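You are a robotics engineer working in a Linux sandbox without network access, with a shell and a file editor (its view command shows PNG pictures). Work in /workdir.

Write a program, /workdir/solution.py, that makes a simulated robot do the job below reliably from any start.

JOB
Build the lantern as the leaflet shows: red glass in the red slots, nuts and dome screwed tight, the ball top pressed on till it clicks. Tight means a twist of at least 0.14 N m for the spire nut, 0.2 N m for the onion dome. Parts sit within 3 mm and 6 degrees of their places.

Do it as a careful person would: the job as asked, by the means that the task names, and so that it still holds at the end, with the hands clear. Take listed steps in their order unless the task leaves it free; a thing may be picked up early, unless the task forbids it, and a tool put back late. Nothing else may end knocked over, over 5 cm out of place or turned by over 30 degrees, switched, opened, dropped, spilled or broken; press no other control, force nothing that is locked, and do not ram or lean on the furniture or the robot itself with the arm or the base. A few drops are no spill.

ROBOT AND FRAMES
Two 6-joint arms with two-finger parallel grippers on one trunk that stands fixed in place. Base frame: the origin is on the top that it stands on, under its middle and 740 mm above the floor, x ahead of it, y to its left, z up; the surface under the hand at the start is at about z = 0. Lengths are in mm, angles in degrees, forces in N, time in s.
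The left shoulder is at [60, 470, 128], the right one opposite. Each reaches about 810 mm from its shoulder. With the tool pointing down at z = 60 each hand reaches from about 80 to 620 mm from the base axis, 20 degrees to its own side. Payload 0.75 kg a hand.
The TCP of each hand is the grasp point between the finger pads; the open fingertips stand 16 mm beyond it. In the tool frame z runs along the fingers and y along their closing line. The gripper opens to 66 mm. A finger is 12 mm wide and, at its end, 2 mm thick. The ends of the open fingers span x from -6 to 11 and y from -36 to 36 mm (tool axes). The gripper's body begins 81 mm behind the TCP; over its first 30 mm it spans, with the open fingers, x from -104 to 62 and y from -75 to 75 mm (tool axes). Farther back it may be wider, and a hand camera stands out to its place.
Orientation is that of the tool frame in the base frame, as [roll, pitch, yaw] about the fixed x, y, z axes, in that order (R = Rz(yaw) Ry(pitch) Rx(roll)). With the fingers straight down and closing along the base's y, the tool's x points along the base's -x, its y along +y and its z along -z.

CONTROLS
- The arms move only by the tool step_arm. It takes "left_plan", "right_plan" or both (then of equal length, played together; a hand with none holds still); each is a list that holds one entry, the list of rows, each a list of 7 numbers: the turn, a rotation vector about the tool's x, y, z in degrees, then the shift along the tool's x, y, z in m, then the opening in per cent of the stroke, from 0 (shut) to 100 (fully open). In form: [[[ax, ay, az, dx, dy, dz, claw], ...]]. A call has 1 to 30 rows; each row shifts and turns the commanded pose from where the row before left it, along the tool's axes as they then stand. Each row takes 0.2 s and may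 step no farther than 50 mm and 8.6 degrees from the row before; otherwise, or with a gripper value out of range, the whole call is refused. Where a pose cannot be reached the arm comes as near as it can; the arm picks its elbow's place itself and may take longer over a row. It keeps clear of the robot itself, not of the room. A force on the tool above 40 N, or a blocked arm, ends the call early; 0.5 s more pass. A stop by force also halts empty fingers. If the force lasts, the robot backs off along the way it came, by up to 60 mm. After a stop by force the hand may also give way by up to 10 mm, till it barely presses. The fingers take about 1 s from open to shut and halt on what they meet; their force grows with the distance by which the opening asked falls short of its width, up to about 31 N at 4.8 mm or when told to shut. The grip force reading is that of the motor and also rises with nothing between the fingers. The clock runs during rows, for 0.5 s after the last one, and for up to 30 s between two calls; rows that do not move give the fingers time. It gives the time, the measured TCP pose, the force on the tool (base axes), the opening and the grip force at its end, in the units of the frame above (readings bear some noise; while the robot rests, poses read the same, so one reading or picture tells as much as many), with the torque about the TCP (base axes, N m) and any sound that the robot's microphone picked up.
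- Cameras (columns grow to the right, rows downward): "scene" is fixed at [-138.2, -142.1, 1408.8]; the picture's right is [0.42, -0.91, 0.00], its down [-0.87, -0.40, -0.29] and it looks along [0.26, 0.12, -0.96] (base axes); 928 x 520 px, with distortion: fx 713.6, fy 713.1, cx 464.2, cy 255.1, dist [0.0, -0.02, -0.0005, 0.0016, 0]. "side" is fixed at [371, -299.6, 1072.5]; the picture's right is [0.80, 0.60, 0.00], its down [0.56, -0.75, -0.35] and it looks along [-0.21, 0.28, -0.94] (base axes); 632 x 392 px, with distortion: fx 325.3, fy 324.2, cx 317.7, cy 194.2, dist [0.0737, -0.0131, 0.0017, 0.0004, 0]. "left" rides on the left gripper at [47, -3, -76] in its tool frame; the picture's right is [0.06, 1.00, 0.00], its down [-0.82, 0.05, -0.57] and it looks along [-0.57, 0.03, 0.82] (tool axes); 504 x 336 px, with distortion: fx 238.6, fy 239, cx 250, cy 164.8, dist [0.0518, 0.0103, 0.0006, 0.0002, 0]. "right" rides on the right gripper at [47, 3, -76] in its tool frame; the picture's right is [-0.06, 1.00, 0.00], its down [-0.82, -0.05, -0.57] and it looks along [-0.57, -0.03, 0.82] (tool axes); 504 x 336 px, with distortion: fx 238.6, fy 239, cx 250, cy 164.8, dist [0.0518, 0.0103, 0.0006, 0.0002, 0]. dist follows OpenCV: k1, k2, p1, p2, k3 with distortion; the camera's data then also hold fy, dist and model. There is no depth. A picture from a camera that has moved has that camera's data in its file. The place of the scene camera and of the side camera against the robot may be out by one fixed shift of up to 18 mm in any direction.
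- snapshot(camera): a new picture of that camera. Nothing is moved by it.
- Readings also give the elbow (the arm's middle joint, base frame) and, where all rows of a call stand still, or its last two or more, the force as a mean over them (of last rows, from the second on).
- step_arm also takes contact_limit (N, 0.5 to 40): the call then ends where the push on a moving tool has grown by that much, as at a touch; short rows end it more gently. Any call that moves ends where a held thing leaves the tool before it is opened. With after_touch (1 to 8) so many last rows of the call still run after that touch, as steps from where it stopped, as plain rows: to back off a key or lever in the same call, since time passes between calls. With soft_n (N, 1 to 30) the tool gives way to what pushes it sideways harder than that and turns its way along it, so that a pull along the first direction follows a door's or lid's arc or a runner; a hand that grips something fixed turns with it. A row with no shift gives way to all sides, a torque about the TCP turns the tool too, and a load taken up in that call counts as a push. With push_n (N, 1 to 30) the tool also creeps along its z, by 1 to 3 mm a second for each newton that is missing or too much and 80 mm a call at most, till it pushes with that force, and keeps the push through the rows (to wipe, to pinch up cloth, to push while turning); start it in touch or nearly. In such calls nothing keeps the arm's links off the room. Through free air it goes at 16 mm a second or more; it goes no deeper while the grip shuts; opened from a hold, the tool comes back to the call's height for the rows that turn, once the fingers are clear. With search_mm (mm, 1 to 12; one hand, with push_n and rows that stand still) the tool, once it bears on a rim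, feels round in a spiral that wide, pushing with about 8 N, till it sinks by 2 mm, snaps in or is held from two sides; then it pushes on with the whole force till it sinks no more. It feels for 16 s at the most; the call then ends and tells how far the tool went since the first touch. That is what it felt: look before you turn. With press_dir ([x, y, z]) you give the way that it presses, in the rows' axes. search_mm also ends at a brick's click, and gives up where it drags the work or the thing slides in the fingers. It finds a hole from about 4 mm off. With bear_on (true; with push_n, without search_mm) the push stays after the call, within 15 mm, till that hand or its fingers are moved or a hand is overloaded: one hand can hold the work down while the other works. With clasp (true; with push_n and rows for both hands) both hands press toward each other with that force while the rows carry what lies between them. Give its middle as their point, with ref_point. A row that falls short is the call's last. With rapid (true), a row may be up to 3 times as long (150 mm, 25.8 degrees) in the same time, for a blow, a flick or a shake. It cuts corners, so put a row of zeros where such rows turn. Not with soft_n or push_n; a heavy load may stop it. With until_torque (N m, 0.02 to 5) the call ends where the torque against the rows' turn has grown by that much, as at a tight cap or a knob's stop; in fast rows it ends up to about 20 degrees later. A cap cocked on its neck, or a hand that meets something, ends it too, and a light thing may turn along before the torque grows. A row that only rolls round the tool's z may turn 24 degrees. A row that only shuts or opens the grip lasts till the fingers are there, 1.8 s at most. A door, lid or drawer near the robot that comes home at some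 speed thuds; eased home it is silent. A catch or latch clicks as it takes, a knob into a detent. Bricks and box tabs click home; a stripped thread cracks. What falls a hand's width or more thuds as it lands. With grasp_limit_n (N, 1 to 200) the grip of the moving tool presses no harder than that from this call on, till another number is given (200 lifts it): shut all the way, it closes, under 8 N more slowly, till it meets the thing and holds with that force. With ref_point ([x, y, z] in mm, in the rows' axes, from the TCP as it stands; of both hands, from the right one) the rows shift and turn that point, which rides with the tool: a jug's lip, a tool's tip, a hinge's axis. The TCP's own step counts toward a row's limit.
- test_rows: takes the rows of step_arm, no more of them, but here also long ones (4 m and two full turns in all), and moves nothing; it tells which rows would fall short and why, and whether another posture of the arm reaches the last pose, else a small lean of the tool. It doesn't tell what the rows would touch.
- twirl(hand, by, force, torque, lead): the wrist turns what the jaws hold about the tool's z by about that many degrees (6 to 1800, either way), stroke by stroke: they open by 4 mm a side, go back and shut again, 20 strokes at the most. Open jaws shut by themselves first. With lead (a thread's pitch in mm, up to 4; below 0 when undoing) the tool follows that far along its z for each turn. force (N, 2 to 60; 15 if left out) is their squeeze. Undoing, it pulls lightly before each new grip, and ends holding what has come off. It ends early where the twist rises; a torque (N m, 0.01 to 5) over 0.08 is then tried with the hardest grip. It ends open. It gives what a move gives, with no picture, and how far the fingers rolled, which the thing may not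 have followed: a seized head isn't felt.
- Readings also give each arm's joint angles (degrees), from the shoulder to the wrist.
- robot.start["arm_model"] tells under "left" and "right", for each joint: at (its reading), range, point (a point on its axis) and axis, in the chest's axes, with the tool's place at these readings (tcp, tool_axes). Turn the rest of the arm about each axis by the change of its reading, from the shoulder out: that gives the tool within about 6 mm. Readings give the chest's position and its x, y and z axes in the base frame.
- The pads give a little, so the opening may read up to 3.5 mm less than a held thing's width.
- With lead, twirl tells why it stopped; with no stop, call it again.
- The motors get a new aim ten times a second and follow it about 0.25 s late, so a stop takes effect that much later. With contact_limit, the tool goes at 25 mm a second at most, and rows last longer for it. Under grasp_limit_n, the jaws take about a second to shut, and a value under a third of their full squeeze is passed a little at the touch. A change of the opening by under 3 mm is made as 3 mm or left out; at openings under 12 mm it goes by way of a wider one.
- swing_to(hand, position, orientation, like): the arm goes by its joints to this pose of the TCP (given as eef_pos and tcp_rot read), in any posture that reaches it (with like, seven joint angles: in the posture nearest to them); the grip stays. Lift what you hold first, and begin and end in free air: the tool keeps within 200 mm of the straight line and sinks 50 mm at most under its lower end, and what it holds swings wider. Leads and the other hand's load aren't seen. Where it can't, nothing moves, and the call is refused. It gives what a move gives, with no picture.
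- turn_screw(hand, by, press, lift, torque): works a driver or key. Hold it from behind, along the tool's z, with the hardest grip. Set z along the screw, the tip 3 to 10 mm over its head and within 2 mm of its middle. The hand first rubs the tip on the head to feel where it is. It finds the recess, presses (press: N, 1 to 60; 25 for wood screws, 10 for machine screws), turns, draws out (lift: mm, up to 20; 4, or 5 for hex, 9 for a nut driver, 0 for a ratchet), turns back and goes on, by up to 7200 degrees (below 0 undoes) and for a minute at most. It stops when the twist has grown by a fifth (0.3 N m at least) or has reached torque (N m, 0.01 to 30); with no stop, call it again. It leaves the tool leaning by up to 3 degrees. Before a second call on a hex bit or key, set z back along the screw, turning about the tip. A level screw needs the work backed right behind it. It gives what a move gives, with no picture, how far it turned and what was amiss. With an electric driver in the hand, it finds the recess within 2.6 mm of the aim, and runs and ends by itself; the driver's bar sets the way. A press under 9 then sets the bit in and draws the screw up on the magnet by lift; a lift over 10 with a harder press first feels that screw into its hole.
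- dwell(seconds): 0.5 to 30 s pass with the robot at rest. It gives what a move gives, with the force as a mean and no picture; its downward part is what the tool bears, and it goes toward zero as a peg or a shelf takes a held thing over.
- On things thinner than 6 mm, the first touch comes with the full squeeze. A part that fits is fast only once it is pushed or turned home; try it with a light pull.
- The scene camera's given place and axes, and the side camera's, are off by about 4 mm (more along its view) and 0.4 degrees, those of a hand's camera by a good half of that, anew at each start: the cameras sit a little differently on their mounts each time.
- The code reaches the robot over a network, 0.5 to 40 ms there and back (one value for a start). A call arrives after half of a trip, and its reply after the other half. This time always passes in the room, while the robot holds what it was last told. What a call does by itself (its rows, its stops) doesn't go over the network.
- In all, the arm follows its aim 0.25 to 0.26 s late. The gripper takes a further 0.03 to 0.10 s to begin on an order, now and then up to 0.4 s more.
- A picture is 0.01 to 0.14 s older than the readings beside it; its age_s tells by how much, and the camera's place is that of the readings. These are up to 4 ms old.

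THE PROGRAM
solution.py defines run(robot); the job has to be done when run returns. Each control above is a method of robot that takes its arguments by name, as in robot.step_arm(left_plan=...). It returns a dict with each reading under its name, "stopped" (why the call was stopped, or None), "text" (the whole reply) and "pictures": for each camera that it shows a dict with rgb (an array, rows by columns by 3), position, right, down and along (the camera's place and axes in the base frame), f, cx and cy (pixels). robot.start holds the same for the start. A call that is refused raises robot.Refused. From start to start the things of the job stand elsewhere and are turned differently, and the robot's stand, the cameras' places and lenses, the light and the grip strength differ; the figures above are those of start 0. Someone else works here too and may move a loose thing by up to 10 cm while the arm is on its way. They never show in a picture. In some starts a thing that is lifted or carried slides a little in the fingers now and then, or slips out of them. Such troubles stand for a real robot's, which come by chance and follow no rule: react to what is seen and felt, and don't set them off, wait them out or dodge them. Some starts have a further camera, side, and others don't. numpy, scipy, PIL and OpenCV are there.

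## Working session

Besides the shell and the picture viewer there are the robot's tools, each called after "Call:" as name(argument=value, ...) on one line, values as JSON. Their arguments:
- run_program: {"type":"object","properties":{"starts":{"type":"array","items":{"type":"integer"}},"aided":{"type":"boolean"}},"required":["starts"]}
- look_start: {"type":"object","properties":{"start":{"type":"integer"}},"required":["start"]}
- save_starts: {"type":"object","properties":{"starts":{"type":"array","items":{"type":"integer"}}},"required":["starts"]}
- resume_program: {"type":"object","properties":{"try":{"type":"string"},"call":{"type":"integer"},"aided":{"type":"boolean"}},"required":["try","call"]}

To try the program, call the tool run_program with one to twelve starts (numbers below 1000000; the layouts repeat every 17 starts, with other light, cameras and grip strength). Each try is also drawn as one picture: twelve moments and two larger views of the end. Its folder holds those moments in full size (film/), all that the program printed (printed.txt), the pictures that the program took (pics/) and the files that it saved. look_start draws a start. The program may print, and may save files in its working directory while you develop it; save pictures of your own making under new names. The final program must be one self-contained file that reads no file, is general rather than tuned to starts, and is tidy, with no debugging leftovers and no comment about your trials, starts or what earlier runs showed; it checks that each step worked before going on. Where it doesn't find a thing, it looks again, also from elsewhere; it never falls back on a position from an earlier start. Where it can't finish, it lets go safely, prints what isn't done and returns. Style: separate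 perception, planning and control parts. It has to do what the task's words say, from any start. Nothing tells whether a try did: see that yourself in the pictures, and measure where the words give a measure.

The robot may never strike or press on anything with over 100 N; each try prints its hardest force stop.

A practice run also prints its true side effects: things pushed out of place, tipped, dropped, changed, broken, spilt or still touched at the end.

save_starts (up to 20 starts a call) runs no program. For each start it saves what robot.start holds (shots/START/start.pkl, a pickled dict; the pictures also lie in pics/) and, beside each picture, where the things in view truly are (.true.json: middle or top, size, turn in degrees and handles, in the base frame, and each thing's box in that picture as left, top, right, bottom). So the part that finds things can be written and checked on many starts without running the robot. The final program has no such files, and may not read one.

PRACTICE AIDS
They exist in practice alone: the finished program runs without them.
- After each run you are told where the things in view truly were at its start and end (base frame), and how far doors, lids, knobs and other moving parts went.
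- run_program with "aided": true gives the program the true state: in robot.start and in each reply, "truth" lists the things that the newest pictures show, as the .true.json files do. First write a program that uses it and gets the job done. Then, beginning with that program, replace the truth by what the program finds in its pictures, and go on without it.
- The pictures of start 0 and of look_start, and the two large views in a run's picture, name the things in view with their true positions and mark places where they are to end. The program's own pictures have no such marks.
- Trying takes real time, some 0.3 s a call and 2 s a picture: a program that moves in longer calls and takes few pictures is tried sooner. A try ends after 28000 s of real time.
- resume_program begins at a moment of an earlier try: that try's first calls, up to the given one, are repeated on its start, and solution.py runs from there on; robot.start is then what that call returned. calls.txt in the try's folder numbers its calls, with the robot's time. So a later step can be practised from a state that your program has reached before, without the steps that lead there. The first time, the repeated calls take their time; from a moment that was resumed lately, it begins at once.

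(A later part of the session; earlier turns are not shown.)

```bash
cd /workdir && cat src/e_search.py src/f_planner.py
```

```text
# ======================================================================================
# Perception: searching the table, and telling colours and holes
# ======================================================================================

TABLE_AREA = np.array([(-20.0, -560.0), (780.0, 580.0)])


def is_big(shape):
    return shape.radius > 80


def resting_poses(kind):
    """The ways in which a thing can rest on the table: its pose over the origin, and the yaws that differ."""
    step = np.clip(400 / kind.shape.radius, 2, 15)
    yaws = np.arange(-20, 21, 2) if kind is LEAFLET else np.arange(0, kind.period or 1, step)
    poses = [(np.eye(4), yaws)]
    if kind.lying:
        poses.append((pose((0, 0, kind.lying)) @ turn(1, 90) @ pose(-kind.shape.centre), np.arange(0, 360, 15)))
    return poses


class Survey:
    """Maps of where some views show something other than the table and the things known on it."""

    def __init__(self, world, views, area, cell):
        self.cell, self.layers = cell, {}
        self.grid = np.dstack(np.meshgrid(*[np.arange(low, high, cell) for low, high in np.transpose(area)]))
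        self.sources = []
        for view in views:
            picture = view.picture
            pixels = np.dstack(np.meshgrid(np.arange(1, picture.width, 3), np.arange(1, picture.height, 3)))
            hidden = covered(world.in_view(view), picture.rays(pixels), 2000, -2).reshape(pixels.shape[:2])
            hidden = cv2.resize(hidden.astype(np.float32), (picture.width, picture.height)) > 0.2
            seen = ~hidden & ~picture.robot
            self.sources.append((picture, inverse(world.pose(view.hand.camera, view)),
                                 np.dstack([(1 - picture.table) * seen, seen]).astype(np.float32)))

    def layer(self, z):
        """How occupied the cells look at this height, and how surely some view shows each of them free."""
        if z not in self.layers:
            points = np.c_[self.grid.reshape(-1, 2), np.full(self.grid[..., 0].size, z)]
            total, free = np.zeros(self.grid.shape, np.float32), np.zeros(self.grid.shape[:2], np.float32)
            for picture, back, evidence in self.sources:
                local = carry(back, points)
                pixels = np.where(local[:, 2:] > 30, np.clip(picture.project(local), -9, 2000), -9)
                found = sample(evidence, pixels.reshape(self.grid.shape))
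                total += found
                free = np.maximum(free, found[..., 1] - found[..., 0])
            self.layers[z] = total[..., 0] / np.maximum(total[..., 1], 1) * (1 - free / 2), np.where(total[..., 1] < 0.5, 0.6, free)
        return self.layers[z]

    def search(self, shape, rest, yaws):
        """For each cell, the best score of the shape resting there, and the yaw that gives it."""
        cloud = carry(rest, shape.cloud)
        slack = 7 if is_big(shape) else 3
        half = int((np.linalg.norm(cloud[:, :2], axis=1).max() + slack + 9) / self.cell) + 1
        flat = np.dstack(np.meshgrid(*[np.arange(-half, half + 1) * self.cell] * 2))
        heights = [3.0] if is_big(shape) else [float(round(share * cloud[:, 2].max())) for share in (0.1, 0.35, 0.6, 0.85)]
        sections = [shape.contains(carry(inverse(rest), np.c_[flat.reshape(-1, 2), np.full(flat[..., 0].size, z)]))
                    .reshape(flat.shape[:2]).astype(np.float32) for z in heights]
        gap = cv2.distanceTransform((sum(sections) == 0).astype(np.uint8), cv2.DIST_L2, 5) * self.cell
        ring = ((gap > slack) & (gap < slack + 8)).astype(np.float32)
        weights = np.sqrt([section.sum() for section in sections])

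        def response(image, template, yaw):
            turned = cv2.warpAffine(template, cv2.getRotationMatrix2D((half, half), -float(yaw), 1), template.shape)
            return cv2.filter2D(image.astype(np.float32), -1, turned / turned.sum(), borderType=cv2.BORDER_CONSTANT)

        scores = np.array([sum(w * response(self.layer(z)[0], section, yaw) for z, section, w in zip(heights, sections, weights) if w)
                           * response(self.layer(heights[0])[1], ring, yaw) for yaw in yaws]) / weights.sum()
        return scores.max(axis=0), yaws[scores.argmax(axis=0)]

    def candidates(self, kind, shape, count=1, around=None):
        """The best places for a thing, as pairs of score and pose, for each way of resting."""
        found = []
        for rest, yaws in resting_poses(kind):
            scores, best_yaws = self.search(shape, rest, yaws)
            if around is not None:
                scores *= np.linalg.norm(self.grid - around[:2], axis=2) < 25
            for _ in range(count):
                cell = np.unravel_index(scores.argmax(), scores.shape)
                found.append((scores[cell], planar(*self.grid[cell], best_yaws[cell]) @ rest))
                scores[np.linalg.norm(self.grid - self.grid[cell], axis=2) < 0.8 * shape.radius + 10] = 0
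        return sorted(found, key=lambda pair: -pair[0])


def table_edges(world, views):
    """How far the table top reaches ahead and to the right; walls may stand there."""
    survey = Survey(world, views, ((150, -760), (860, -250)), 4)
    xs, ys = survey.grid[0, :, 0], survey.grid[:, 0, 1]
    free = survey.layer(0.0)[1] > 0.8
    far = xs[free[ys > -500].mean(axis=0) > 0.3]
    right = ys[free[:, (xs > 250) & (xs < 600)].mean(axis=1) > 0.3]
    return far.max(initial=world.far_wall), right.min(initial=world.right_wall)


def overlap(world, view, shape, T, without=()):
    """How well a shape's silhouette at T agrees with what isn't table in a view, from 0 to 1; None if it's hidden."""
    picture, local = view.picture, inverse(world.pose(view.hand.camera, view)) @ T
    points = carry(local, shape.cloud)
    pixels = picture.project(points[points[:, 2] > 30])
    pixels = pixels[picture.inside(pixels)]
    if len(pixels) < 0.4 * len(points):
        return None
    halo = 8 * picture.focal[0] / np.linalg.norm(carry(local, shape.centre))
    step = max(1.0, np.ptp(pixels, axis=0).max() / 110)
    window = np.dstack(np.meshgrid(*[np.arange(low - halo, high + halo, step)
                                     for low, high in zip(pixels.min(axis=0), pixels.max(axis=0))]))
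    rays, size = picture.rays(window), window.shape[:2]
    body = covered([(shape, local)], rays, 2000).reshape(size)
    seen = picture.inside(window, 0) & ~covered(world.in_view(view, without), rays, 2000, -2).reshape(size)
    if np.sum(body & seen) < 0.4 * body.sum() + 10:
        return None
    near = cv2.distanceTransform((~body).astype(np.uint8), cv2.DIST_L2, 5) * step < halo
    best = 0.0
    for shift in itertools.product((-1.2, 0, 1.2), repeat=2):
        stuff = (1 - sample(picture.table, window + np.multiply(shift, step))) * seen
        best = max(best, np.sum(stuff * body) / (np.sum(body & seen) + np.sum(stuff * (near & ~body))))
    return best


def redness(world, views, thing, points):
    """The mean redness of those points of a thing that the views show."""
    values = [np.zeros(1)]
    for view in views:
        local = carry(world.relative(thing, view.hand.camera, view), points)
        pixels = view.picture.project(local)
        seen = (local[:, 2] > 30) & view.picture.inside(pixels) & ~covered(world.in_view(view, [thing]), local, 0.98)
        values.append(sample(view.picture.redness, np.clip(pixels, -9, 2000)[None])[0][seen])
    return np.concatenate(values).mean()


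def red_slots(world, views, base):
    """The three red slots: those of odd or those of even number."""
    walls = list(itertools.product(np.arange(-15, 16, 5), (-3, 3), (6, 10)))
    even, odd = [redness(world, views, base, np.vstack([carry(slot_place(k), walls) for k in range(first, 6, 2)]))
                 for first in (0, 1)]
    trace("slots", even, odd)
    return [0, 2, 4] if even > odd else [1, 3, 5]


def red_panels(world, views, panels):
    """The three reddest panels."""
    face = list(itertools.product(np.arange(-10, 11, 5), (0,), np.arange(30, 76, 5)))
    trace("panels", np.array([redness(world, views, panel, face) for panel in panels]))
    return sorted(panels, key=lambda panel: -redness(world, views, panel, face))[:3]


def sixth_turn_gain(world, views, thing):
    """How much better the base or the roof matches the views when it is turned by a sixth of a turn."""
    gain, tight = 0.0, np.diag([0.5, 0.5, 0.5, 0.2, 0.2, 0.3]) ** 2
    for view in views:
        T, others = world.relative(thing, view.hand.camera, view), world.in_view(view, [thing])
        fits = [refine(view.picture, thing.kind.shape, T @ turn(2, angle), tight, others, np.zeros(6)) for angle in (0, 60)]
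        gain += fits[1].match - fits[0].match if all(fits) else 0
    return gain

# ======================================================================================
# Planning
# ======================================================================================

JOINT_LOW = np.array([-140, -45, 19, -110, 10, -171])
JOINT_HIGH = np.array([140, 79, 150, 110, 122, 171])
BODY_MARGIN, FINGER_MARGIN = 7.0, 1.5
PARKED = np.array([0, -8, 78, 0, 110, 0.0])
DOWN = np.array([0, 0, -1.0])
HOVER, RELEASE = 45.0, 12.0


def pointing(direction, tilt, roll):
    """The tool pointing down, tilted towards a heading and rolled."""
    return turn(2, direction) @ turn(1, 180 - tilt) @ turn(2, roll)


def hand_blocks(opening):
    """The solids of a hand in the tool frame, each with the margin that it has to keep."""
    fingers = [(block, np.array([0, side * opening / 2, 0]), FINGER_MARGIN if block.weight else 4.0)
               for side, shape in FINGERS.items() for block in shape.solids]
    return fingers + [(block, np.zeros(3), BODY_MARGIN) for block in HAND_BODY.solids]


class Space:
    """The room that one hand, with this opening and with what it holds, has among the things."""

    def __init__(self, world, hand, opening, without=(), alone=False):
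        self.world, self.hand = world, hand
        blocks = hand_blocks(opening)
        load = [t for t in world.present(without) if hand in lineage(t)]
        for thing in load:
            shape = thing.kind.shape
            blocks.append((box(*zip(shape.low, shape.high)).moved(world.relative(thing, hand)), np.zeros(3), 2.0))
        self.planes = np.vstack([np.c_[b.planes[:, :3], b.planes[:, 3] - b.planes[:, :3] @ at - margin] for b, at, margin in blocks])
        self.first_plane = np.cumsum([0] + [len(b.planes) for b, _, _ in blocks])[:-1]
        self.corners = np.vstack([b.corners + at for b, at, _ in blocks])
        self.margins = np.concatenate([[margin if margin > FINGER_MARGIN else -9] * len(b.corners) for b, _, margin in blocks])
        clouds = [carry(world.pose(t), t.kind.shape.cloud) for t in world.present([*without, *load])]
        clouds += [carry(T, shape.cloud) for shape, T in world.fixtures]
        for other in world.hands.values():
            if other is not hand and not alone:
                elbow, wrist, tool = other.kinematics.frames(other.q)
                clouds += [carry(tool, HAND_BODY.cloud), carry(tool, [(0, y, FINGERTIP) for y in (-33, 0, 33)])]
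                clouds += [np.linspace(elbow[:3, 3], wrist[:3, 3], 12) + 45 * d for d in np.vstack([np.eye(3), -np.eye(3)])]
        self.cloud = np.vstack(clouds).astype(np.float32)

    def joints(self, T):
        q = self.hand.kinematics.joints(T)
        if q is not None:
            reading = q - self.world.joint_errors(self.hand, q)
            clear_of_wall = self.hand.kinematics.elbow_back(q)[1] > self.world.right_wall + 45
            if clear_of_wall and np.all((reading > JOINT_LOW) & (reading < JOINT_HIGH)):
                return q
        return None

    def room(self, T, enough=30.0):
        """The spare clearance with the tool at T, up to enough; negative where it collides or can't reach."""
        q = self.joints(T)
        if q is None:
            return -np.inf
        elbow, wrist = [frame[:3, 3] for frame in self.hand.kinematics.frames(q)[:2]]
        corners = carry(T, self.corners)
        spare = min(enough, np.min(corners[:, 2] - self.margins), corners[:, 1].min() - self.world.right_wall - 5,
                    self.world.far_wall - 5 - corners[:, 0].max())
        if spare < 0:
            return spare
        reach = enough + BODY_MARGIN
        near = self.cloud[self.cloud[:, 2] > corners[:, 2].min() - reach]
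        local = (near - T[:3, 3]) @ T[:3, :3]
        local = local[np.all((local > self.corners.min(axis=0) - reach) & (local < self.corners.max(axis=0) + reach), axis=1)]
        if len(local):
            spare = min(spare, np.maximum.reduceat(self.planes[:, :3] @ local.T + self.planes[:, 3:], self.first_plane).min())
        high = near[near[:, 2] > min(wrist[2], elbow[2]) - 50 - enough] - wrist
        if len(high):
            along = np.clip(high @ unit(elbow - wrist), 0, np.linalg.norm(elbow - wrist))
            spare = min(spare, np.linalg.norm(high - np.outer(along, unit(elbow - wrist)), axis=1).min() - 48)
        return spare

    def clear(self, a, b, spare):
        """Whether the straight way between two sets of joints keeps this clearance."""
        count = 2 + int(np.max(np.abs(b - a) * (9, 9, 8, 4, 4, 2)) / 14)
        shares = np.linspace(0, 1, count)[1:]
        return all(self.room(self.hand.kinematics.forward(a + share * (b - a)), spare + 1) >= spare
                   for share in sorted(shares, key=lambda s: abs(s - 0.5)))

    def raised(self, q, height):
        """The joints for the same pose but higher, drawn towards the shoulder where it would be out of reach."""
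        T = lifted(self.hand.kinematics.forward(q), height)
        inward = unit((self.hand.kinematics.shoulder - T[:3, 3]) * (1, 1, 0))
        options = (self.joints(pose(inward * pull) @ T) for pull in (0, 15, 30, 60, 100, 150))
        return next((option for option in options if option is not None), q)

    def path(self, start, goal):
        """A list of joints from start to goal along which the hand stays clear, or None."""
        ends = [self.room(self.hand.kinematics.forward(q)) for q in (start, goal)]
        ends = [end if np.isfinite(end) else 10.0 for end in ends]
        middle = np.array([(start[0] + goal[0]) / 2, 0, 85, 0, 95, (start[5] + goal[5]) / 2])
        for spare in (25.0, 15.0, 6.0):
            for height, via in itertools.product((0, 25, 50, 90, 140, 200), ([], [middle])):
                points = [start, self.raised(start, height), *via, self.raised(goal, height), goal]
                needs = [min(spare, ends[0] - 1.5)] + [spare] * (1 + len(via)) + [min(spare, ends[1] - 1.5)]
                if height == 0 and not via and min(ends) > spare - 5:
                    needs = [min(needs)] * 3
                legs = [(a, b, need) for a, b, need in zip(points, points[1:], needs) if np.abs(b - a).max() > 0.01]
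                if all(self.clear(*leg) for leg in legs):
                    return [start] + [b for _, b, _ in legs]
        return None


def effort(a, b):
    """About how many seconds the way between two sets of joints takes."""
    return np.max(np.abs(b - a) / (22, 25, 25, 40, 40, 40))


def strain(q):
    """A penalty for joints near the ends of their ranges."""
    return np.sum(np.maximum(1 - np.minimum(q - JOINT_LOW, JOINT_HIGH - q) / (10, 10, 14, 15, 15, 12), 0) ** 2)


def viewpoint(world, hand, point, distance, slant, unlike=(), without=(), roll=None):
    """A tool pose from which the camera sees a point from this distance, about slant degrees off the vertical.

    Directions that differ from those of the cameras in unlike are preferred. With a roll, the point is in the middle.
    """
    space = Space(world, hand, FULL_OPENING)
    sights = [(-0.35, 0)] if roll is not None else [(-0.33, 0), (-0.25, -0.5), (-0.25, 0.5)]
    rolls = [roll] if roll is not None else [hand.q[5], *range(-150, 151, 50)]
    leans = [(0, 0), *itertools.product(range(0, 360, 45), (15, 30, 45))]
    outward, options = heading(point - hand.kinematics.shoulder), []
    for (direction, tilt), angle, sight in itertools.product(leans, rolls, sights):
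        T = pointing(outward + direction, tilt, angle + direction)
        ray = T[:3, :3] @ unit(np.array([*sight, 1]))
        T[:3, 3] = point - distance * ray - T[:3, :3] @ hand.camera.rest[:3, 3]
        q = space.joints(T) if T[2, 3] > 75 else None
        if q is not None:
            similar = sum(max(0, 1 - angle_between(ray, point - other[:3, 3]) / 45) for other in unlike)
            options.append((effort(hand.q, q) / 2 + 2 * strain(q) + abs(angle_between(ray, DOWN) - slant) / 15 + 4 * similar, T))
    others = [(t.kind.shape, world.pose(t)) for t in world.present(without)]
    probes = point + np.vstack([np.zeros(3), 12 * np.eye(3), -12 * np.eye(3)[:2]])
    fallback = None
    for _, T in sorted(options, key=lambda option: option[0])[:200]:
        if space.room(T) >= 15:
            back = inverse(T @ hand.camera.rest)
            if not covered([(shape, back @ at) for shape, at in others], carry(back, probes), 0.95).any():
                return T
            fallback = T if fallback is None else fallback
    return fallback


class Place:
    """Where a part can sit: at a pose on a host, or on the table if that is None.

    entry is the height over it at which the part starts to be guided. A part that can't come from straight
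    above comes from aside, which is a shift in the host's axes.
    """

    def __init__(self, host, rest, entry=0.0, aside=(0, 0, 0)):
        self.host, self.rest, self.entry, self.aside = host, rest, entry, np.array(aside, float)

    def pose(self, world):
        return world.pose(self.host) @ self.rest

    def way(self, world):
        """The shifts from the seat by which a part leaves it."""
        aside, up = world.pose(self.host)[:3, :3] @ self.aside, -DOWN
        if self.aside.any():
            return [(self.entry + 8) * up, aside + (self.entry + 10) * up, 2 * aside + (self.entry + 35) * up]
        return [(self.entry + 25) * up]


def is_upright(T):
    return T[2, 2] > 0.8


def grip_pose(kind, yaw, tilt):
    """The tool in the frame of the part that it holds; it tilts about the fingers' closing line."""
    aside = 0 if kind in (NUT, DOME) and tilt == 0 else PAD_MIDDLE
    beyond = kind.beyond if abs(tilt) < 40 else min(kind.beyond, 0.45 * kind.width)
    return planar(0, 0, yaw, kind.grip_height) @ turn(1, 180 - tilt) @ pose((-aside, 0, beyond - FINGERTIP))


def approach_cost(space, T, shifts):
    """The cost of coming to a tool pose by way of its shifted copies, and the joints there."""
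    ends = [space.joints(pose(shift) @ T) for shift in [np.zeros(3), *shifts]]
    spare = -1 if any(q is None for q in ends) else 8
    for shift in [np.zeros(3), *shifts, 0.15 * shifts[0], 0.4 * shifts[0]]:
        spare = min(spare, space.room(pose(shift) @ T, 8)) if spare >= 0 else spare
    if spare < 0:
        return np.inf, None
    return 4 * np.mean([strain(q) for q in ends]) + 3 * (1 - spare / 8) ** 2 + abs(ends[0][5]) / 300, ends[0]


class Move:
    """A way to carry a part to a place: the hand, the tool's pose in the part's frame, and the part's on the host."""

    def __init__(self, cost, hand=None, grip=None, place=None, seat=None):
        self.cost, self.hand, self.grip, self.place, self.seat = cost, hand, grip, place, seat


def grip_choices(kind, start, goal, seat):
    """The tilts with which a part may be held, each with the lean that the part may be left with, and a cost."""
    screwed = kind in (NUT, DOME) and goal.host is not None
    if not is_upright(seat):
        choices = [(tilt, 0, ((tilt - 90) / 25) ** 2) for tilt in (90, 75, 105, 60, 120)]
    elif not is_upright(start):
        leans = (2, 6, 12, 18) if kind is NUT else (0, 0)
        choices = [] if screwed else [(tilt, lean, (lean / 12) ** 2) for tilt, lean in zip((42, 46, 52, 58), leans)]
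    else:
        choices = [(tilt, 0, (tilt / 25) ** 2) for tilt in ((0,) if screwed else (0, 10, 20, 28, 36, 44))]
    return [(sign * tilt, sign * lean, cost + 0.4 * (sign < 0 and is_upright(start)))
            for tilt, lean, cost in choices for sign in ((1, -1) if tilt else (1,))]


def plan_move(world, part, start, source, goal):
    """The best way to bring a part from the pose start, at the place source (if any), to the place goal."""
    kind, seat, best = part.kind, goal.pose(world), Move(np.inf)
    yaws1, yaws2 = [range(0, 360, 15 if is_upright(T) and kind is not PANEL else 180) for T in (start, seat)]
    way_out, way_in = source.way(world) if source else [-HOVER * DOWN], goal.way(world)
    for hand in world.hands.values():
        taking = Space(world, hand, kind.opening, [part], alone=True)
        leaving = Space(world, hand, kind.width + RELEASE, [part], alone=True)
        for tilt, lean, cost in grip_choices(kind, start, goal, seat):
            cost += 0.6 * (np.abs(hand.q - PARKED).max() < 12)
            if cost >= best.cost:
                continue
            leaning = pose((0, 0, kind.width / 2 * np.sin(abs(lean) * RAD))) @ turn(1, lean)
            picks = [(yaw, *approach_cost(taking, start @ grip_pose(kind, yaw, tilt), way_out)) for yaw in yaws1]
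            picks = [pick for pick in picks if pick[1] < np.inf]
            puts = [(yaw, *approach_cost(leaving, seat @ turn(2, yaw) @ leaning @ grip_pose(kind, 0, tilt), way_in))
                    for yaw in yaws2 if picks]
            for (yaw1, cost1, q1), (yaw2, cost2, q2) in itertools.product(picks, puts):
                if cost2 < np.inf and (yaw2 - yaw1) % (kind.period or 1) == 0:
                    total = cost + cost1 + cost2 + (effort(hand.q, q1) + effort(q1, q2)) / 6
                    if total < best.cost:
                        best = Move(total, hand, grip_pose(kind, yaw1, tilt), goal,
                                    goal.rest @ turn(2, yaw2) @ leaning @ turn(2, -yaw1))
    return best


def free_spots(world, part, goal, count=5):
    """Some places on the table with room round them, near a part and its goal."""
    clouds = [carry(world.pose(t), t.kind.shape.cloud) for t in world.present([part])]
    clouds += [carry(T, shape.cloud) for shape, T in world.fixtures]
    spots = np.array(list(itertools.product(range(110, 520, 15), range(-440, 440, 15))), float)
    room = cKDTree(np.vstack(clouds)[:, :2]).query(spots)[0] - part.kind.shape.high[0]
    from_arm = np.min([np.linalg.norm(spots - h.kinematics.shoulder[:2], axis=1) for h in world.hands.values()], axis=0)
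    costs = (sum(np.linalg.norm(spots - T[:2, 3], axis=1) for T in (world.pose(part), goal.pose(world))) / 400
             + np.abs(from_arm - 360) / 150 + np.maximum(70 - room, 0) / 20 + np.where(room < 25, np.inf, 0))
    places = []
    while len(places) < count and costs.min() < np.inf:
        spot = spots[costs.argmin()]
        places.append(Place(None, planar(*spot)))
        costs[np.linalg.norm(spots - spot, axis=1) < 70] = np.inf
    return places


def lying_at(world, kind, spot):
    """A place for a part to lie at a spot, with its top towards the nearer arm, from where it is easily stood up."""
    toward = min((hand.kinematics.shoulder - spot.rest[:3, 3] for hand in world.hands.values()), key=np.linalg.norm)
    return Place(None, spot.rest @ turn(2, heading(toward)) @ resting_poses(kind)[1][0])


def plan_route(world, part, goal, stations):
    """The first move of the best way to bring a part to its goal, directly or with new grips at a station."""
    start = world.pose(part)
    routes = [[goal]] + [[station, goal] for station in stations]
    if not is_upright(start):
        routes += [[lying_at(world, part.kind, station), station, goal] for station in stations if station.host is None]
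    best, least = Move(np.inf), np.inf
    for route in routes:
        moves, total, T, source = [], 2.0 * len(route), start, part.place
        for place in route:
            if total + len(route) - len(moves) < least:
                moves.append(plan_move(world, part, T, source, place))
                total, T, source = total + moves[-1].cost, place.pose(world), place
        if len(moves) == len(route) and total < least:
            best, least = moves[0], total
    return best
```

```bash
cd /workdir && cat src/g_control.py src/h_lookout.py
```

```text
# ======================================================================================
# Control
# ======================================================================================

class Failure(Exception):
    """A step didn't work."""


class Arm:
    """Moves one hand to true poses, by way of the estimate of its errors."""

    ROW_SHIFT, ROW_TURN = 42.0, 8.0
    TRIM_GAIN, TRIM_LIMIT = np.array([0.7, 0.7, 0.5, 0.3, 0.3, 0.6]), np.array([8, 8, 10, 1.5, 1.5, 2])
    DROOP, FRICTION = np.array([0, 0.3, 0.34, 0, 0.08, 0]), np.array([0.11, 0.55, 0.42, 0.24, 0.2, 0.14])

    def __init__(self, robot, world, side):
        self.robot, self.world, self.side = robot, world, side
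        self.hand = world.hands[side]
        self.kinematics = self.hand.kinematics
        self.opening = FULL_OPENING
        self.command = self.reply = None
        self.goal, self.sense, self.trim = self.hand.q, np.zeros(6), np.zeros(6)

    @property
    def tool(self):
        return self.world.pose(self.hand)

    def note(self, reply):
        self.reply = reply
        for hand in self.world.hands.values():
            hand.read(reply)
        return reply

    def resync(self):
        """Makes the pose that the arm is at its commanded one."""
        self.command, self.goal = self.hand.reading, self.hand.q
        angles = Rotation.from_matrix(self.command[:3, :3]).as_euler("xyz", degrees=True)
        self.note(self.robot.swing_to(hand=self.side, position=self.command[:3, 3].tolist(), orientation=angles.tolist()))

    def aim(self, T):
        """The joints, as the motors read them, that put the tool truly at T."""
        q = self.kinematics.joints(T)
        if q is None:
            raise Failure(f"a pose is out of the {self.side} arm's reach")
        return q - self.world.joint_errors(self.hand, q)

    def play(self, commands, **options):
        """Runs through commanded poses; tells whether it got to the end."""
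        rows, poses = [], [self.command]
        for command in commands:
            twist = to_twist(inverse(poses[-1]) @ command)
            count = 1 + int(max(np.linalg.norm(twist[:3]) / 49, np.linalg.norm(twist[3:]) / 8.5))
            poses += [poses[-1] @ from_twist(twist * k / count) for k in range(1, count + 1)]
        for before, after in zip(poses, poses[1:]):
            twist = to_twist(inverse(before) @ after)
            rows.append([*twist[3:].tolist(), *(twist[:3] / 1000).tolist(), 100 * self.opening / FULL_OPENING])
        for first in range(0, len(rows), 30):
            reply = self.note(self.robot.step_arm(**{self.side + "_plan": [rows[first:first + 30]]}, **options))
            if reply["stopped"]:
                print(f"The {self.side} arm stopped: {reply['stopped']}")
                self.resync()
                return False
        self.command = poses[-1]
        return True

    def led(self, way):
        """Commanded poses for a list of joints; each joint is led by as much as weight and friction hold it back."""
        commands = []
        for q in way:
            self.sense = np.clip(self.sense + (q - self.goal) / 0.15, -1, 1)
            self.goal = q
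            lead = self.sense * self.FRICTION - self.DROOP
            load = self.kinematics.sag(q)[0]
            lead[1] += 0.55 * abs(load) * self.sense[1] - 1.35 * load
            commands.append(self.kinematics.forward(np.clip(q + lead, JOINT_LOW - 3, JOINT_HIGH + 3)))
        return commands

    def relax(self):
        """Starts the next move from where the arm is, so that it no longer presses on anything."""
        self.goal, self.trim = self.hand.q, np.zeros(6)

    def follow(self, path, still=0):
        """Goes along straight lines between sets of true joints."""
        way = [self.hand.q]
        for q in path[1:]:
            start, goal = way[-1], self.aim(self.kinematics.forward(q))
            poses = [self.kinematics.forward(start + share * (goal - start)) for share in np.linspace(0, 1, 9)]
            steps = np.array([to_twist(inverse(a) @ b) for a, b in zip(poses, poses[1:])])
            count = 1 + int(8 * max(np.linalg.norm(steps[:, :3], axis=1).max() / self.ROW_SHIFT,
                                    np.linalg.norm(steps[:, 3:], axis=1).max() / self.ROW_TURN))
            way += [start + (goal - start) * k / count for k in range(1, count + 1)]
        if len(way) > 1:
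            way.insert(-1, 0.25 * way[-2] + 0.75 * way[-1])
            self.relax()
            commands = self.led(way[1:])
            if not self.play(commands + commands[-1:] * still):
                raise Failure(f"the {self.side} arm was stopped on its way")

    def travel(self, T, opening=None, still=1):
        """Goes to a pose on a way that is clear of everything."""
        wide = max(self.opening, opening or 0)
        space = Space(self.world, self.hand, self.hand.width if self.world.children(self.hand) else wide)
        goal = space.joints(T)
        path = None if goal is None else space.path(self.kinematics.joints(self.tool), goal)
        if path is None:
            raise Failure(f"the {self.side} arm has no clear way")
        self.opening = opening or self.opening
        self.follow(path, still)

    def shift(self, shifts, speed=60.0):
        """Goes straight through poses that are shifted from the present one, as far as the arm reaches."""
        start, space, points = self.tool, Space(self.world, self.hand, self.hand.width), [np.zeros(3)]
        for shift in shifts:
            points += list(np.linspace(points[-1], shift, 2 + int(np.linalg.norm(shift - points[-1]) / speed / 0.2))[1:])
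        poses = list(itertools.takewhile(lambda T: space.joints(T) is not None, (pose(p) @ start for p in points[1:])))
        self.relax()
        return not poses or self.play(self.led([self.aim(T) for T in poses]))

    def rise(self, height):
        return self.shift([-height * DOWN])

    def error(self, T, point):
        """How far a point that rides on the tool, and the tool's turn, are from where the pose T has them."""
        tool = self.tool
        return np.r_[carry(tool, point) - carry(T, point), to_twist(pose(rotation=tool[:3, :3] @ T[:3, :3].T))[3:]]

    def lower(self, T, point, speed=30.0, **options):
        """Goes straight to T, trimmed about a point on the tool by what earlier moves fell short of."""
        centre, start = carry(T, point), self.kinematics.forward(self.goal)
        goal = self.kinematics.forward(self.aim(pose(centre) @ from_twist(self.trim) @ pose(-centre) @ T))
        twist = to_twist(inverse(start) @ goal)
        count = 1 + int(np.linalg.norm(twist[:3]) / speed / 0.2)
        way = [self.kinematics.joints(start @ from_twist(twist * k / count)) for k in range(1, count + 1)]
        return self.play(self.led(way), **options)

    def settle(self, T, point, heights, tolerance=(np.inf, np.inf, np.inf)):
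        """Comes down over T through these heights, trimming away the error of the point at each.

        It goes on in a few small steps till the errors sideways, in height and in yaw are within the tolerance.
        """
        for k, height in enumerate([*heights, *(heights[-1] - 0.4 * np.arange(1, 5))]):
            goal = lifted(T, height)
            if not self.lower(goal, point):
                raise Failure(f"the {self.side} arm was stopped on its way down")
            error = self.error(goal, point)
            trace("settle", height, error, self.trim)
            if k >= len(heights) - 1 and np.all(np.abs([np.hypot(*error[:2]), error[2], error[5]]) < tolerance):
                return
            self.trim = np.clip(self.trim - error * self.TRIM_GAIN, -self.TRIM_LIMIT, self.TRIM_LIMIT)

    def grip(self, opening, **options):
        self.opening = opening
        self.play([self.command] * (1 if opening else 2), **options)
        return self.hand.width

    def view(self):
        return View(self.hand, self.robot.snapshot(camera=self.side)["pictures"][self.side])

# ======================================================================================
# Skills: looking
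# ======================================================================================

SCAN = [(70, 370, 270, 15), (68, 320, 300, -10), (65, 220, 265, -15), (10, 220, 265, -15), (12, 330, 300, -8),
        (12, 370, 270, 20), (42, 380, 270, 10)]
LEAST_MATCH, LEAST_OVERLAP = 0.3, 0.62


class Lookout:
    """Finds things with the hand cameras and keeps the world up to date."""

    def __init__(self, robot):
        self.world = World(robot.start)
        self.arms = [Arm(robot, self.world, side) for side in ("left", "right")]
        for arm in self.arms:
            arm.resync()

    def park(self, arm):
        if np.abs(arm.hand.q - PARKED).max() > 12:
            arm.travel(arm.kinematics.forward(PARKED), still=0)

    def use(self, arm):
        """Gets the other arm out of this one's way."""
        for other in self.arms:
            if other is not arm:
                self.park(other)
        return arm

    def observe(self, view, thing, *spreads):
        """Fits a thing to a view; where it matches, the world is updated.

        The spreads are covariances of moves that it may have made, the likelier ones first.
        """
        best, merit, moved = None, -np.inf, None
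        for spread in spreads or [np.zeros((6, 6))]:
            fit = self.world.fit(view, thing, spread)
            if fit and fit.cost < 30 and fit.match - 0.004 * fit.cost > merit + 0.05 + 2 / fit.count:
                best, merit, moved = fit, fit.match - 0.004 * fit.cost, spread
        trace_fit(self.world, view, thing, best, [s is moved for s in spreads])
        if best is None or best.match < LEAST_MATCH:
            return False
        self.world.loosen(thing, moved)
        self.world.absorb(view, thing, best)
        return True

    def scan(self, swing=0.0):
        """Pictures of the whole table from high above."""
        views = []
        for arm in self.arms:
            if self.world.children(arm.hand):
                continue
            self.use(arm)
            for direction, radius, height, tilt in SCAN:
                direction = -np.sign(arm.kinematics.shoulder[1]) * (direction + swing)
                foot = arm.kinematics.shoulder * (1, 1, 0)
                try:
                    arm.travel(pose(foot + polar(radius, direction, height)) @ pointing(direction, tilt, swing), FULL_OPENING)
                except Failure:
                    continue
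                views.append(arm.view())
        return views

    def close_views(self, point, distance, slants, without=(), arm=None):
        """Pictures of a point from several sides."""
        views = []
        nearest = sorted(self.arms, key=lambda a: np.linalg.norm(a.kinematics.shoulder - point) + 80 * self.is_parked(a))
        arm = self.use(arm or next(a for a in nearest if not self.world.children(a.hand)))
        for slant in slants:
            cameras = [self.world.pose(view.hand.camera, view) for view in views]
            options = (viewpoint(self.world, arm.hand, point, distance * k, slant, cameras, without) for k in (1, 1.3, 1.7, 2.2))
            T = next((option for option in options if option is not None), None)
            if T is not None:
                arm.travel(T, FULL_OPENING)
                views.append(arm.view())
        return views

    @staticmethod
    def is_parked(arm):
        return np.abs(arm.hand.q - PARKED).max() < 12

    def find_base(self, base, views):
        """Finds the base in single views, as the arms' errors are not known yet."""
        candidates = [(score, view, T) for view in views
                      for score, T in Survey(self.world, [view], TABLE_AREA, 5).candidates(BASE, BASE.shape, 2)]
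        rough, fits = np.diag([5, 5, 8, 2, 2, 3]) ** 2, []
        for score, view, T in sorted(candidates, key=lambda c: -c[0])[:12]:
            self.world.put(base, None, T, np.zeros(6))
            fit = locate(view.picture, BASE.shape, self.world.relative(base, view.hand.camera, view), rough,
                         self.world.in_view(view, [base]))
            trace("base candidate", score, T[:2, 3], fit and fit.match, fit and fit.count)
            if fit and fit.match > LEAST_MATCH:
                fits.append((fit.match * min(fit.count, 500) ** 0.3, view, T, fit))
        base.lost = True
        if fits:
            _, view, T, fit = max(fits, key=lambda f: f[0])
            self.world.put(base, None, T, level_spread(T, 25, 5, lean=0.05))
            self.world.absorb(view, base, fit)
        return not base.lost

    def find_surroundings(self, leaflet, views):
        """Notes the leaflet and the walls, which the arms have to keep clear of."""
        leaflet.lost = True
        score, T = Survey(self.world, views, TABLE_AREA, 5).candidates(LEAFLET, LEAFLET.shape)[0]
        trace("leaflet", score, T[:2, 3], heading(T[:, 0]))
        if score > 0.3:
            self.world.put(leaflet, None, T, np.zeros(6))

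    def calibrate(self, arm, base):
        """Learns a hand's errors from pictures of the base at many angles."""
        self.use(arm)
        views, way = [], 1 if arm.hand.q[5] < 0 else -1
        for roll, distance, slant in ((0, 260, 15), (-55, 220, 35), (-110, 230, 10), (-160, 220, 30),
                                      (-30, 200, 45), (50, 230, 5), (110, 210, 40), (160, 230, 15)):
            centre = carry(self.world.pose(base), (0, 0, 45))
            cameras = [self.world.pose(view.hand.camera, view) for view in views]
            T = viewpoint(self.world, arm.hand, centre, distance, slant, cameras, [base], way * roll)
            if T is not None:
                arm.travel(T, FULL_OPENING)
                view = arm.view()
                if self.observe(view, base):
                    views.append(view)
        if len(views) < 4:
            raise Failure(f"the {arm.side} camera can't make out the base")
        return views

    def resolve_sixth_turn(self, thing, views):
        gain = sixth_turn_gain(self.world, views, thing)
        trace("sixth turn gain", thing.kind.name, gain)
        if gain > 0:
            T = self.world.pose(thing) @ turn(2, 60)
            self.world.put(thing, None, T, level_spread(T, 2, 1, lean=0.05))
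            for view in views:
                self.observe(view, thing)

    def settle_on(self, thing, T, views):
        """Puts a found thing into the world and fits it to the views that show it best; without a match it stays lost."""
        big, shape = is_big(thing.kind.shape), self.world.assembly(thing)
        self.world.put(thing, None, T, level_spread(T, 4 if big else 2, 2 if big else 10))
        shown = [view for view in views if overlap(self.world, view, shape, T, [thing, *self.world.children(thing)])]
        shown.sort(key=lambda view: np.linalg.norm(self.world.relative(thing, view.hand.camera, view)[:3, 3]))
        seen = [view for view in shown[:4] if self.observe(view, thing)]
        thing.lost = not seen
        if seen and thing.kind.period == 120:
            self.resolve_sixth_turn(thing, seen)

    def discover_big(self, things, views, area):
        survey = Survey(self.world, views, area, 4)
        options = [(score, thing, T) for thing in things for score, T in survey.candidates(thing.kind, thing.kind.shape, 2)]
        taken = []
        for score, thing, T in sorted(options, key=lambda option: -option[0]):
            trace("big", thing.kind.name, score, T[:2, 3])
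            if thing.lost and score > 0.6 and all(np.linalg.norm(T[:2, 3] - p) > 50 for p in taken):
                self.settle_on(thing, T, views)
                taken.append(T[:2, 3])

    def identify(self, point, things, views):
        """Which of some lost small things the views show near a point, if any; it is put into the world."""
        options, survey = [], Survey(self.world, views, (point[:2] - 85, point[:2] + 85), 1.0)
        for thing in {thing.kind: thing for thing in things}.values():
            for _, T in survey.candidates(thing.kind, thing.kind.shape, around=point):
                overlaps = [overlap(self.world, view, thing.kind.shape, T) for view in views]
                options.append((np.mean([o for o in overlaps if o is not None] or 0), thing, T))
        trace("identify", point, [(t.kind.name, round(s, 2), round(T[2, 2])) for s, t, T in options])
        score, thing, T = max(options, key=lambda option: option[0])
        if score < LEAST_OVERLAP:
            return None
        self.settle_on(thing, T, views)
        return None if thing.lost else thing

    def discover_small(self, things, views, area):
        """Looks closely at the likely places of lost small things; returns those at which none was found."""
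        survey, spots, empty = Survey(self.world, views, area, 2.5), [], []
        for kind in {thing.kind.name: thing.kind for thing in things}.values():
            for score, T in survey.candidates(kind, kind.shape, 2 + sum(t.kind is kind for t in things)):
                spots.append((score, carry(T, kind.shape.centre), kind.width / 2))
        distinct = []
        for score, point, radius in sorted(spots, key=lambda spot: -spot[0]):
            if score > 0.3 and all(np.linalg.norm((point - p)[:2]) > r + radius for _, p, r in distinct):
                distinct.append((score, point, radius))
        while distinct and any(thing.lost for thing in things):
            here = min(self.arms, key=self.is_parked).tool[:3, 3]
            distinct.sort(key=lambda spot: np.linalg.norm(spot[1] - here) / 1000 - min(spot[0], 0.6))
            score, point, _ = distinct.pop(0)
            trace("spot", score, point)
            close = self.close_views(point, 165, (20, 30))
            if not close or not self.identify(point, [thing for thing in things if thing.lost], close):
                empty.append(point)
        return empty

    def discover(self, things, views, area=TABLE_AREA):
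        big = [thing for thing in things if thing.lost and is_big(thing.kind.shape)]
        small = [thing for thing in things if thing.lost and thing not in big]
        if big:
            self.discover_big(big, views, area)
        return self.discover_small(small, views, area) if small else []

    def search_near(self, things, point):
        """Looks for lost things round a point."""
        views = self.close_views(point * (1, 1, 0), 300, (10, 25, 25))
        self.discover(things, views, np.clip((point[:2] - 300, point[:2] + 300), *TABLE_AREA))

    def find(self, things, places=()):
        """Finds lost things: round the places where they were last seen, else anywhere on the table."""
        places = list(places)
        for swing in (8, -8, 0):
            for point in places[:3]:
                if any(thing.lost for thing in things):
                    self.search_near(things, point)
            if not any(thing.lost for thing in things):
                return
            places = self.discover(things, self.scan(swing))
        missing = [thing.kind.name for thing in things if thing.lost]
        if missing:
            raise Failure("can't find: " + ", ".join(missing))
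```

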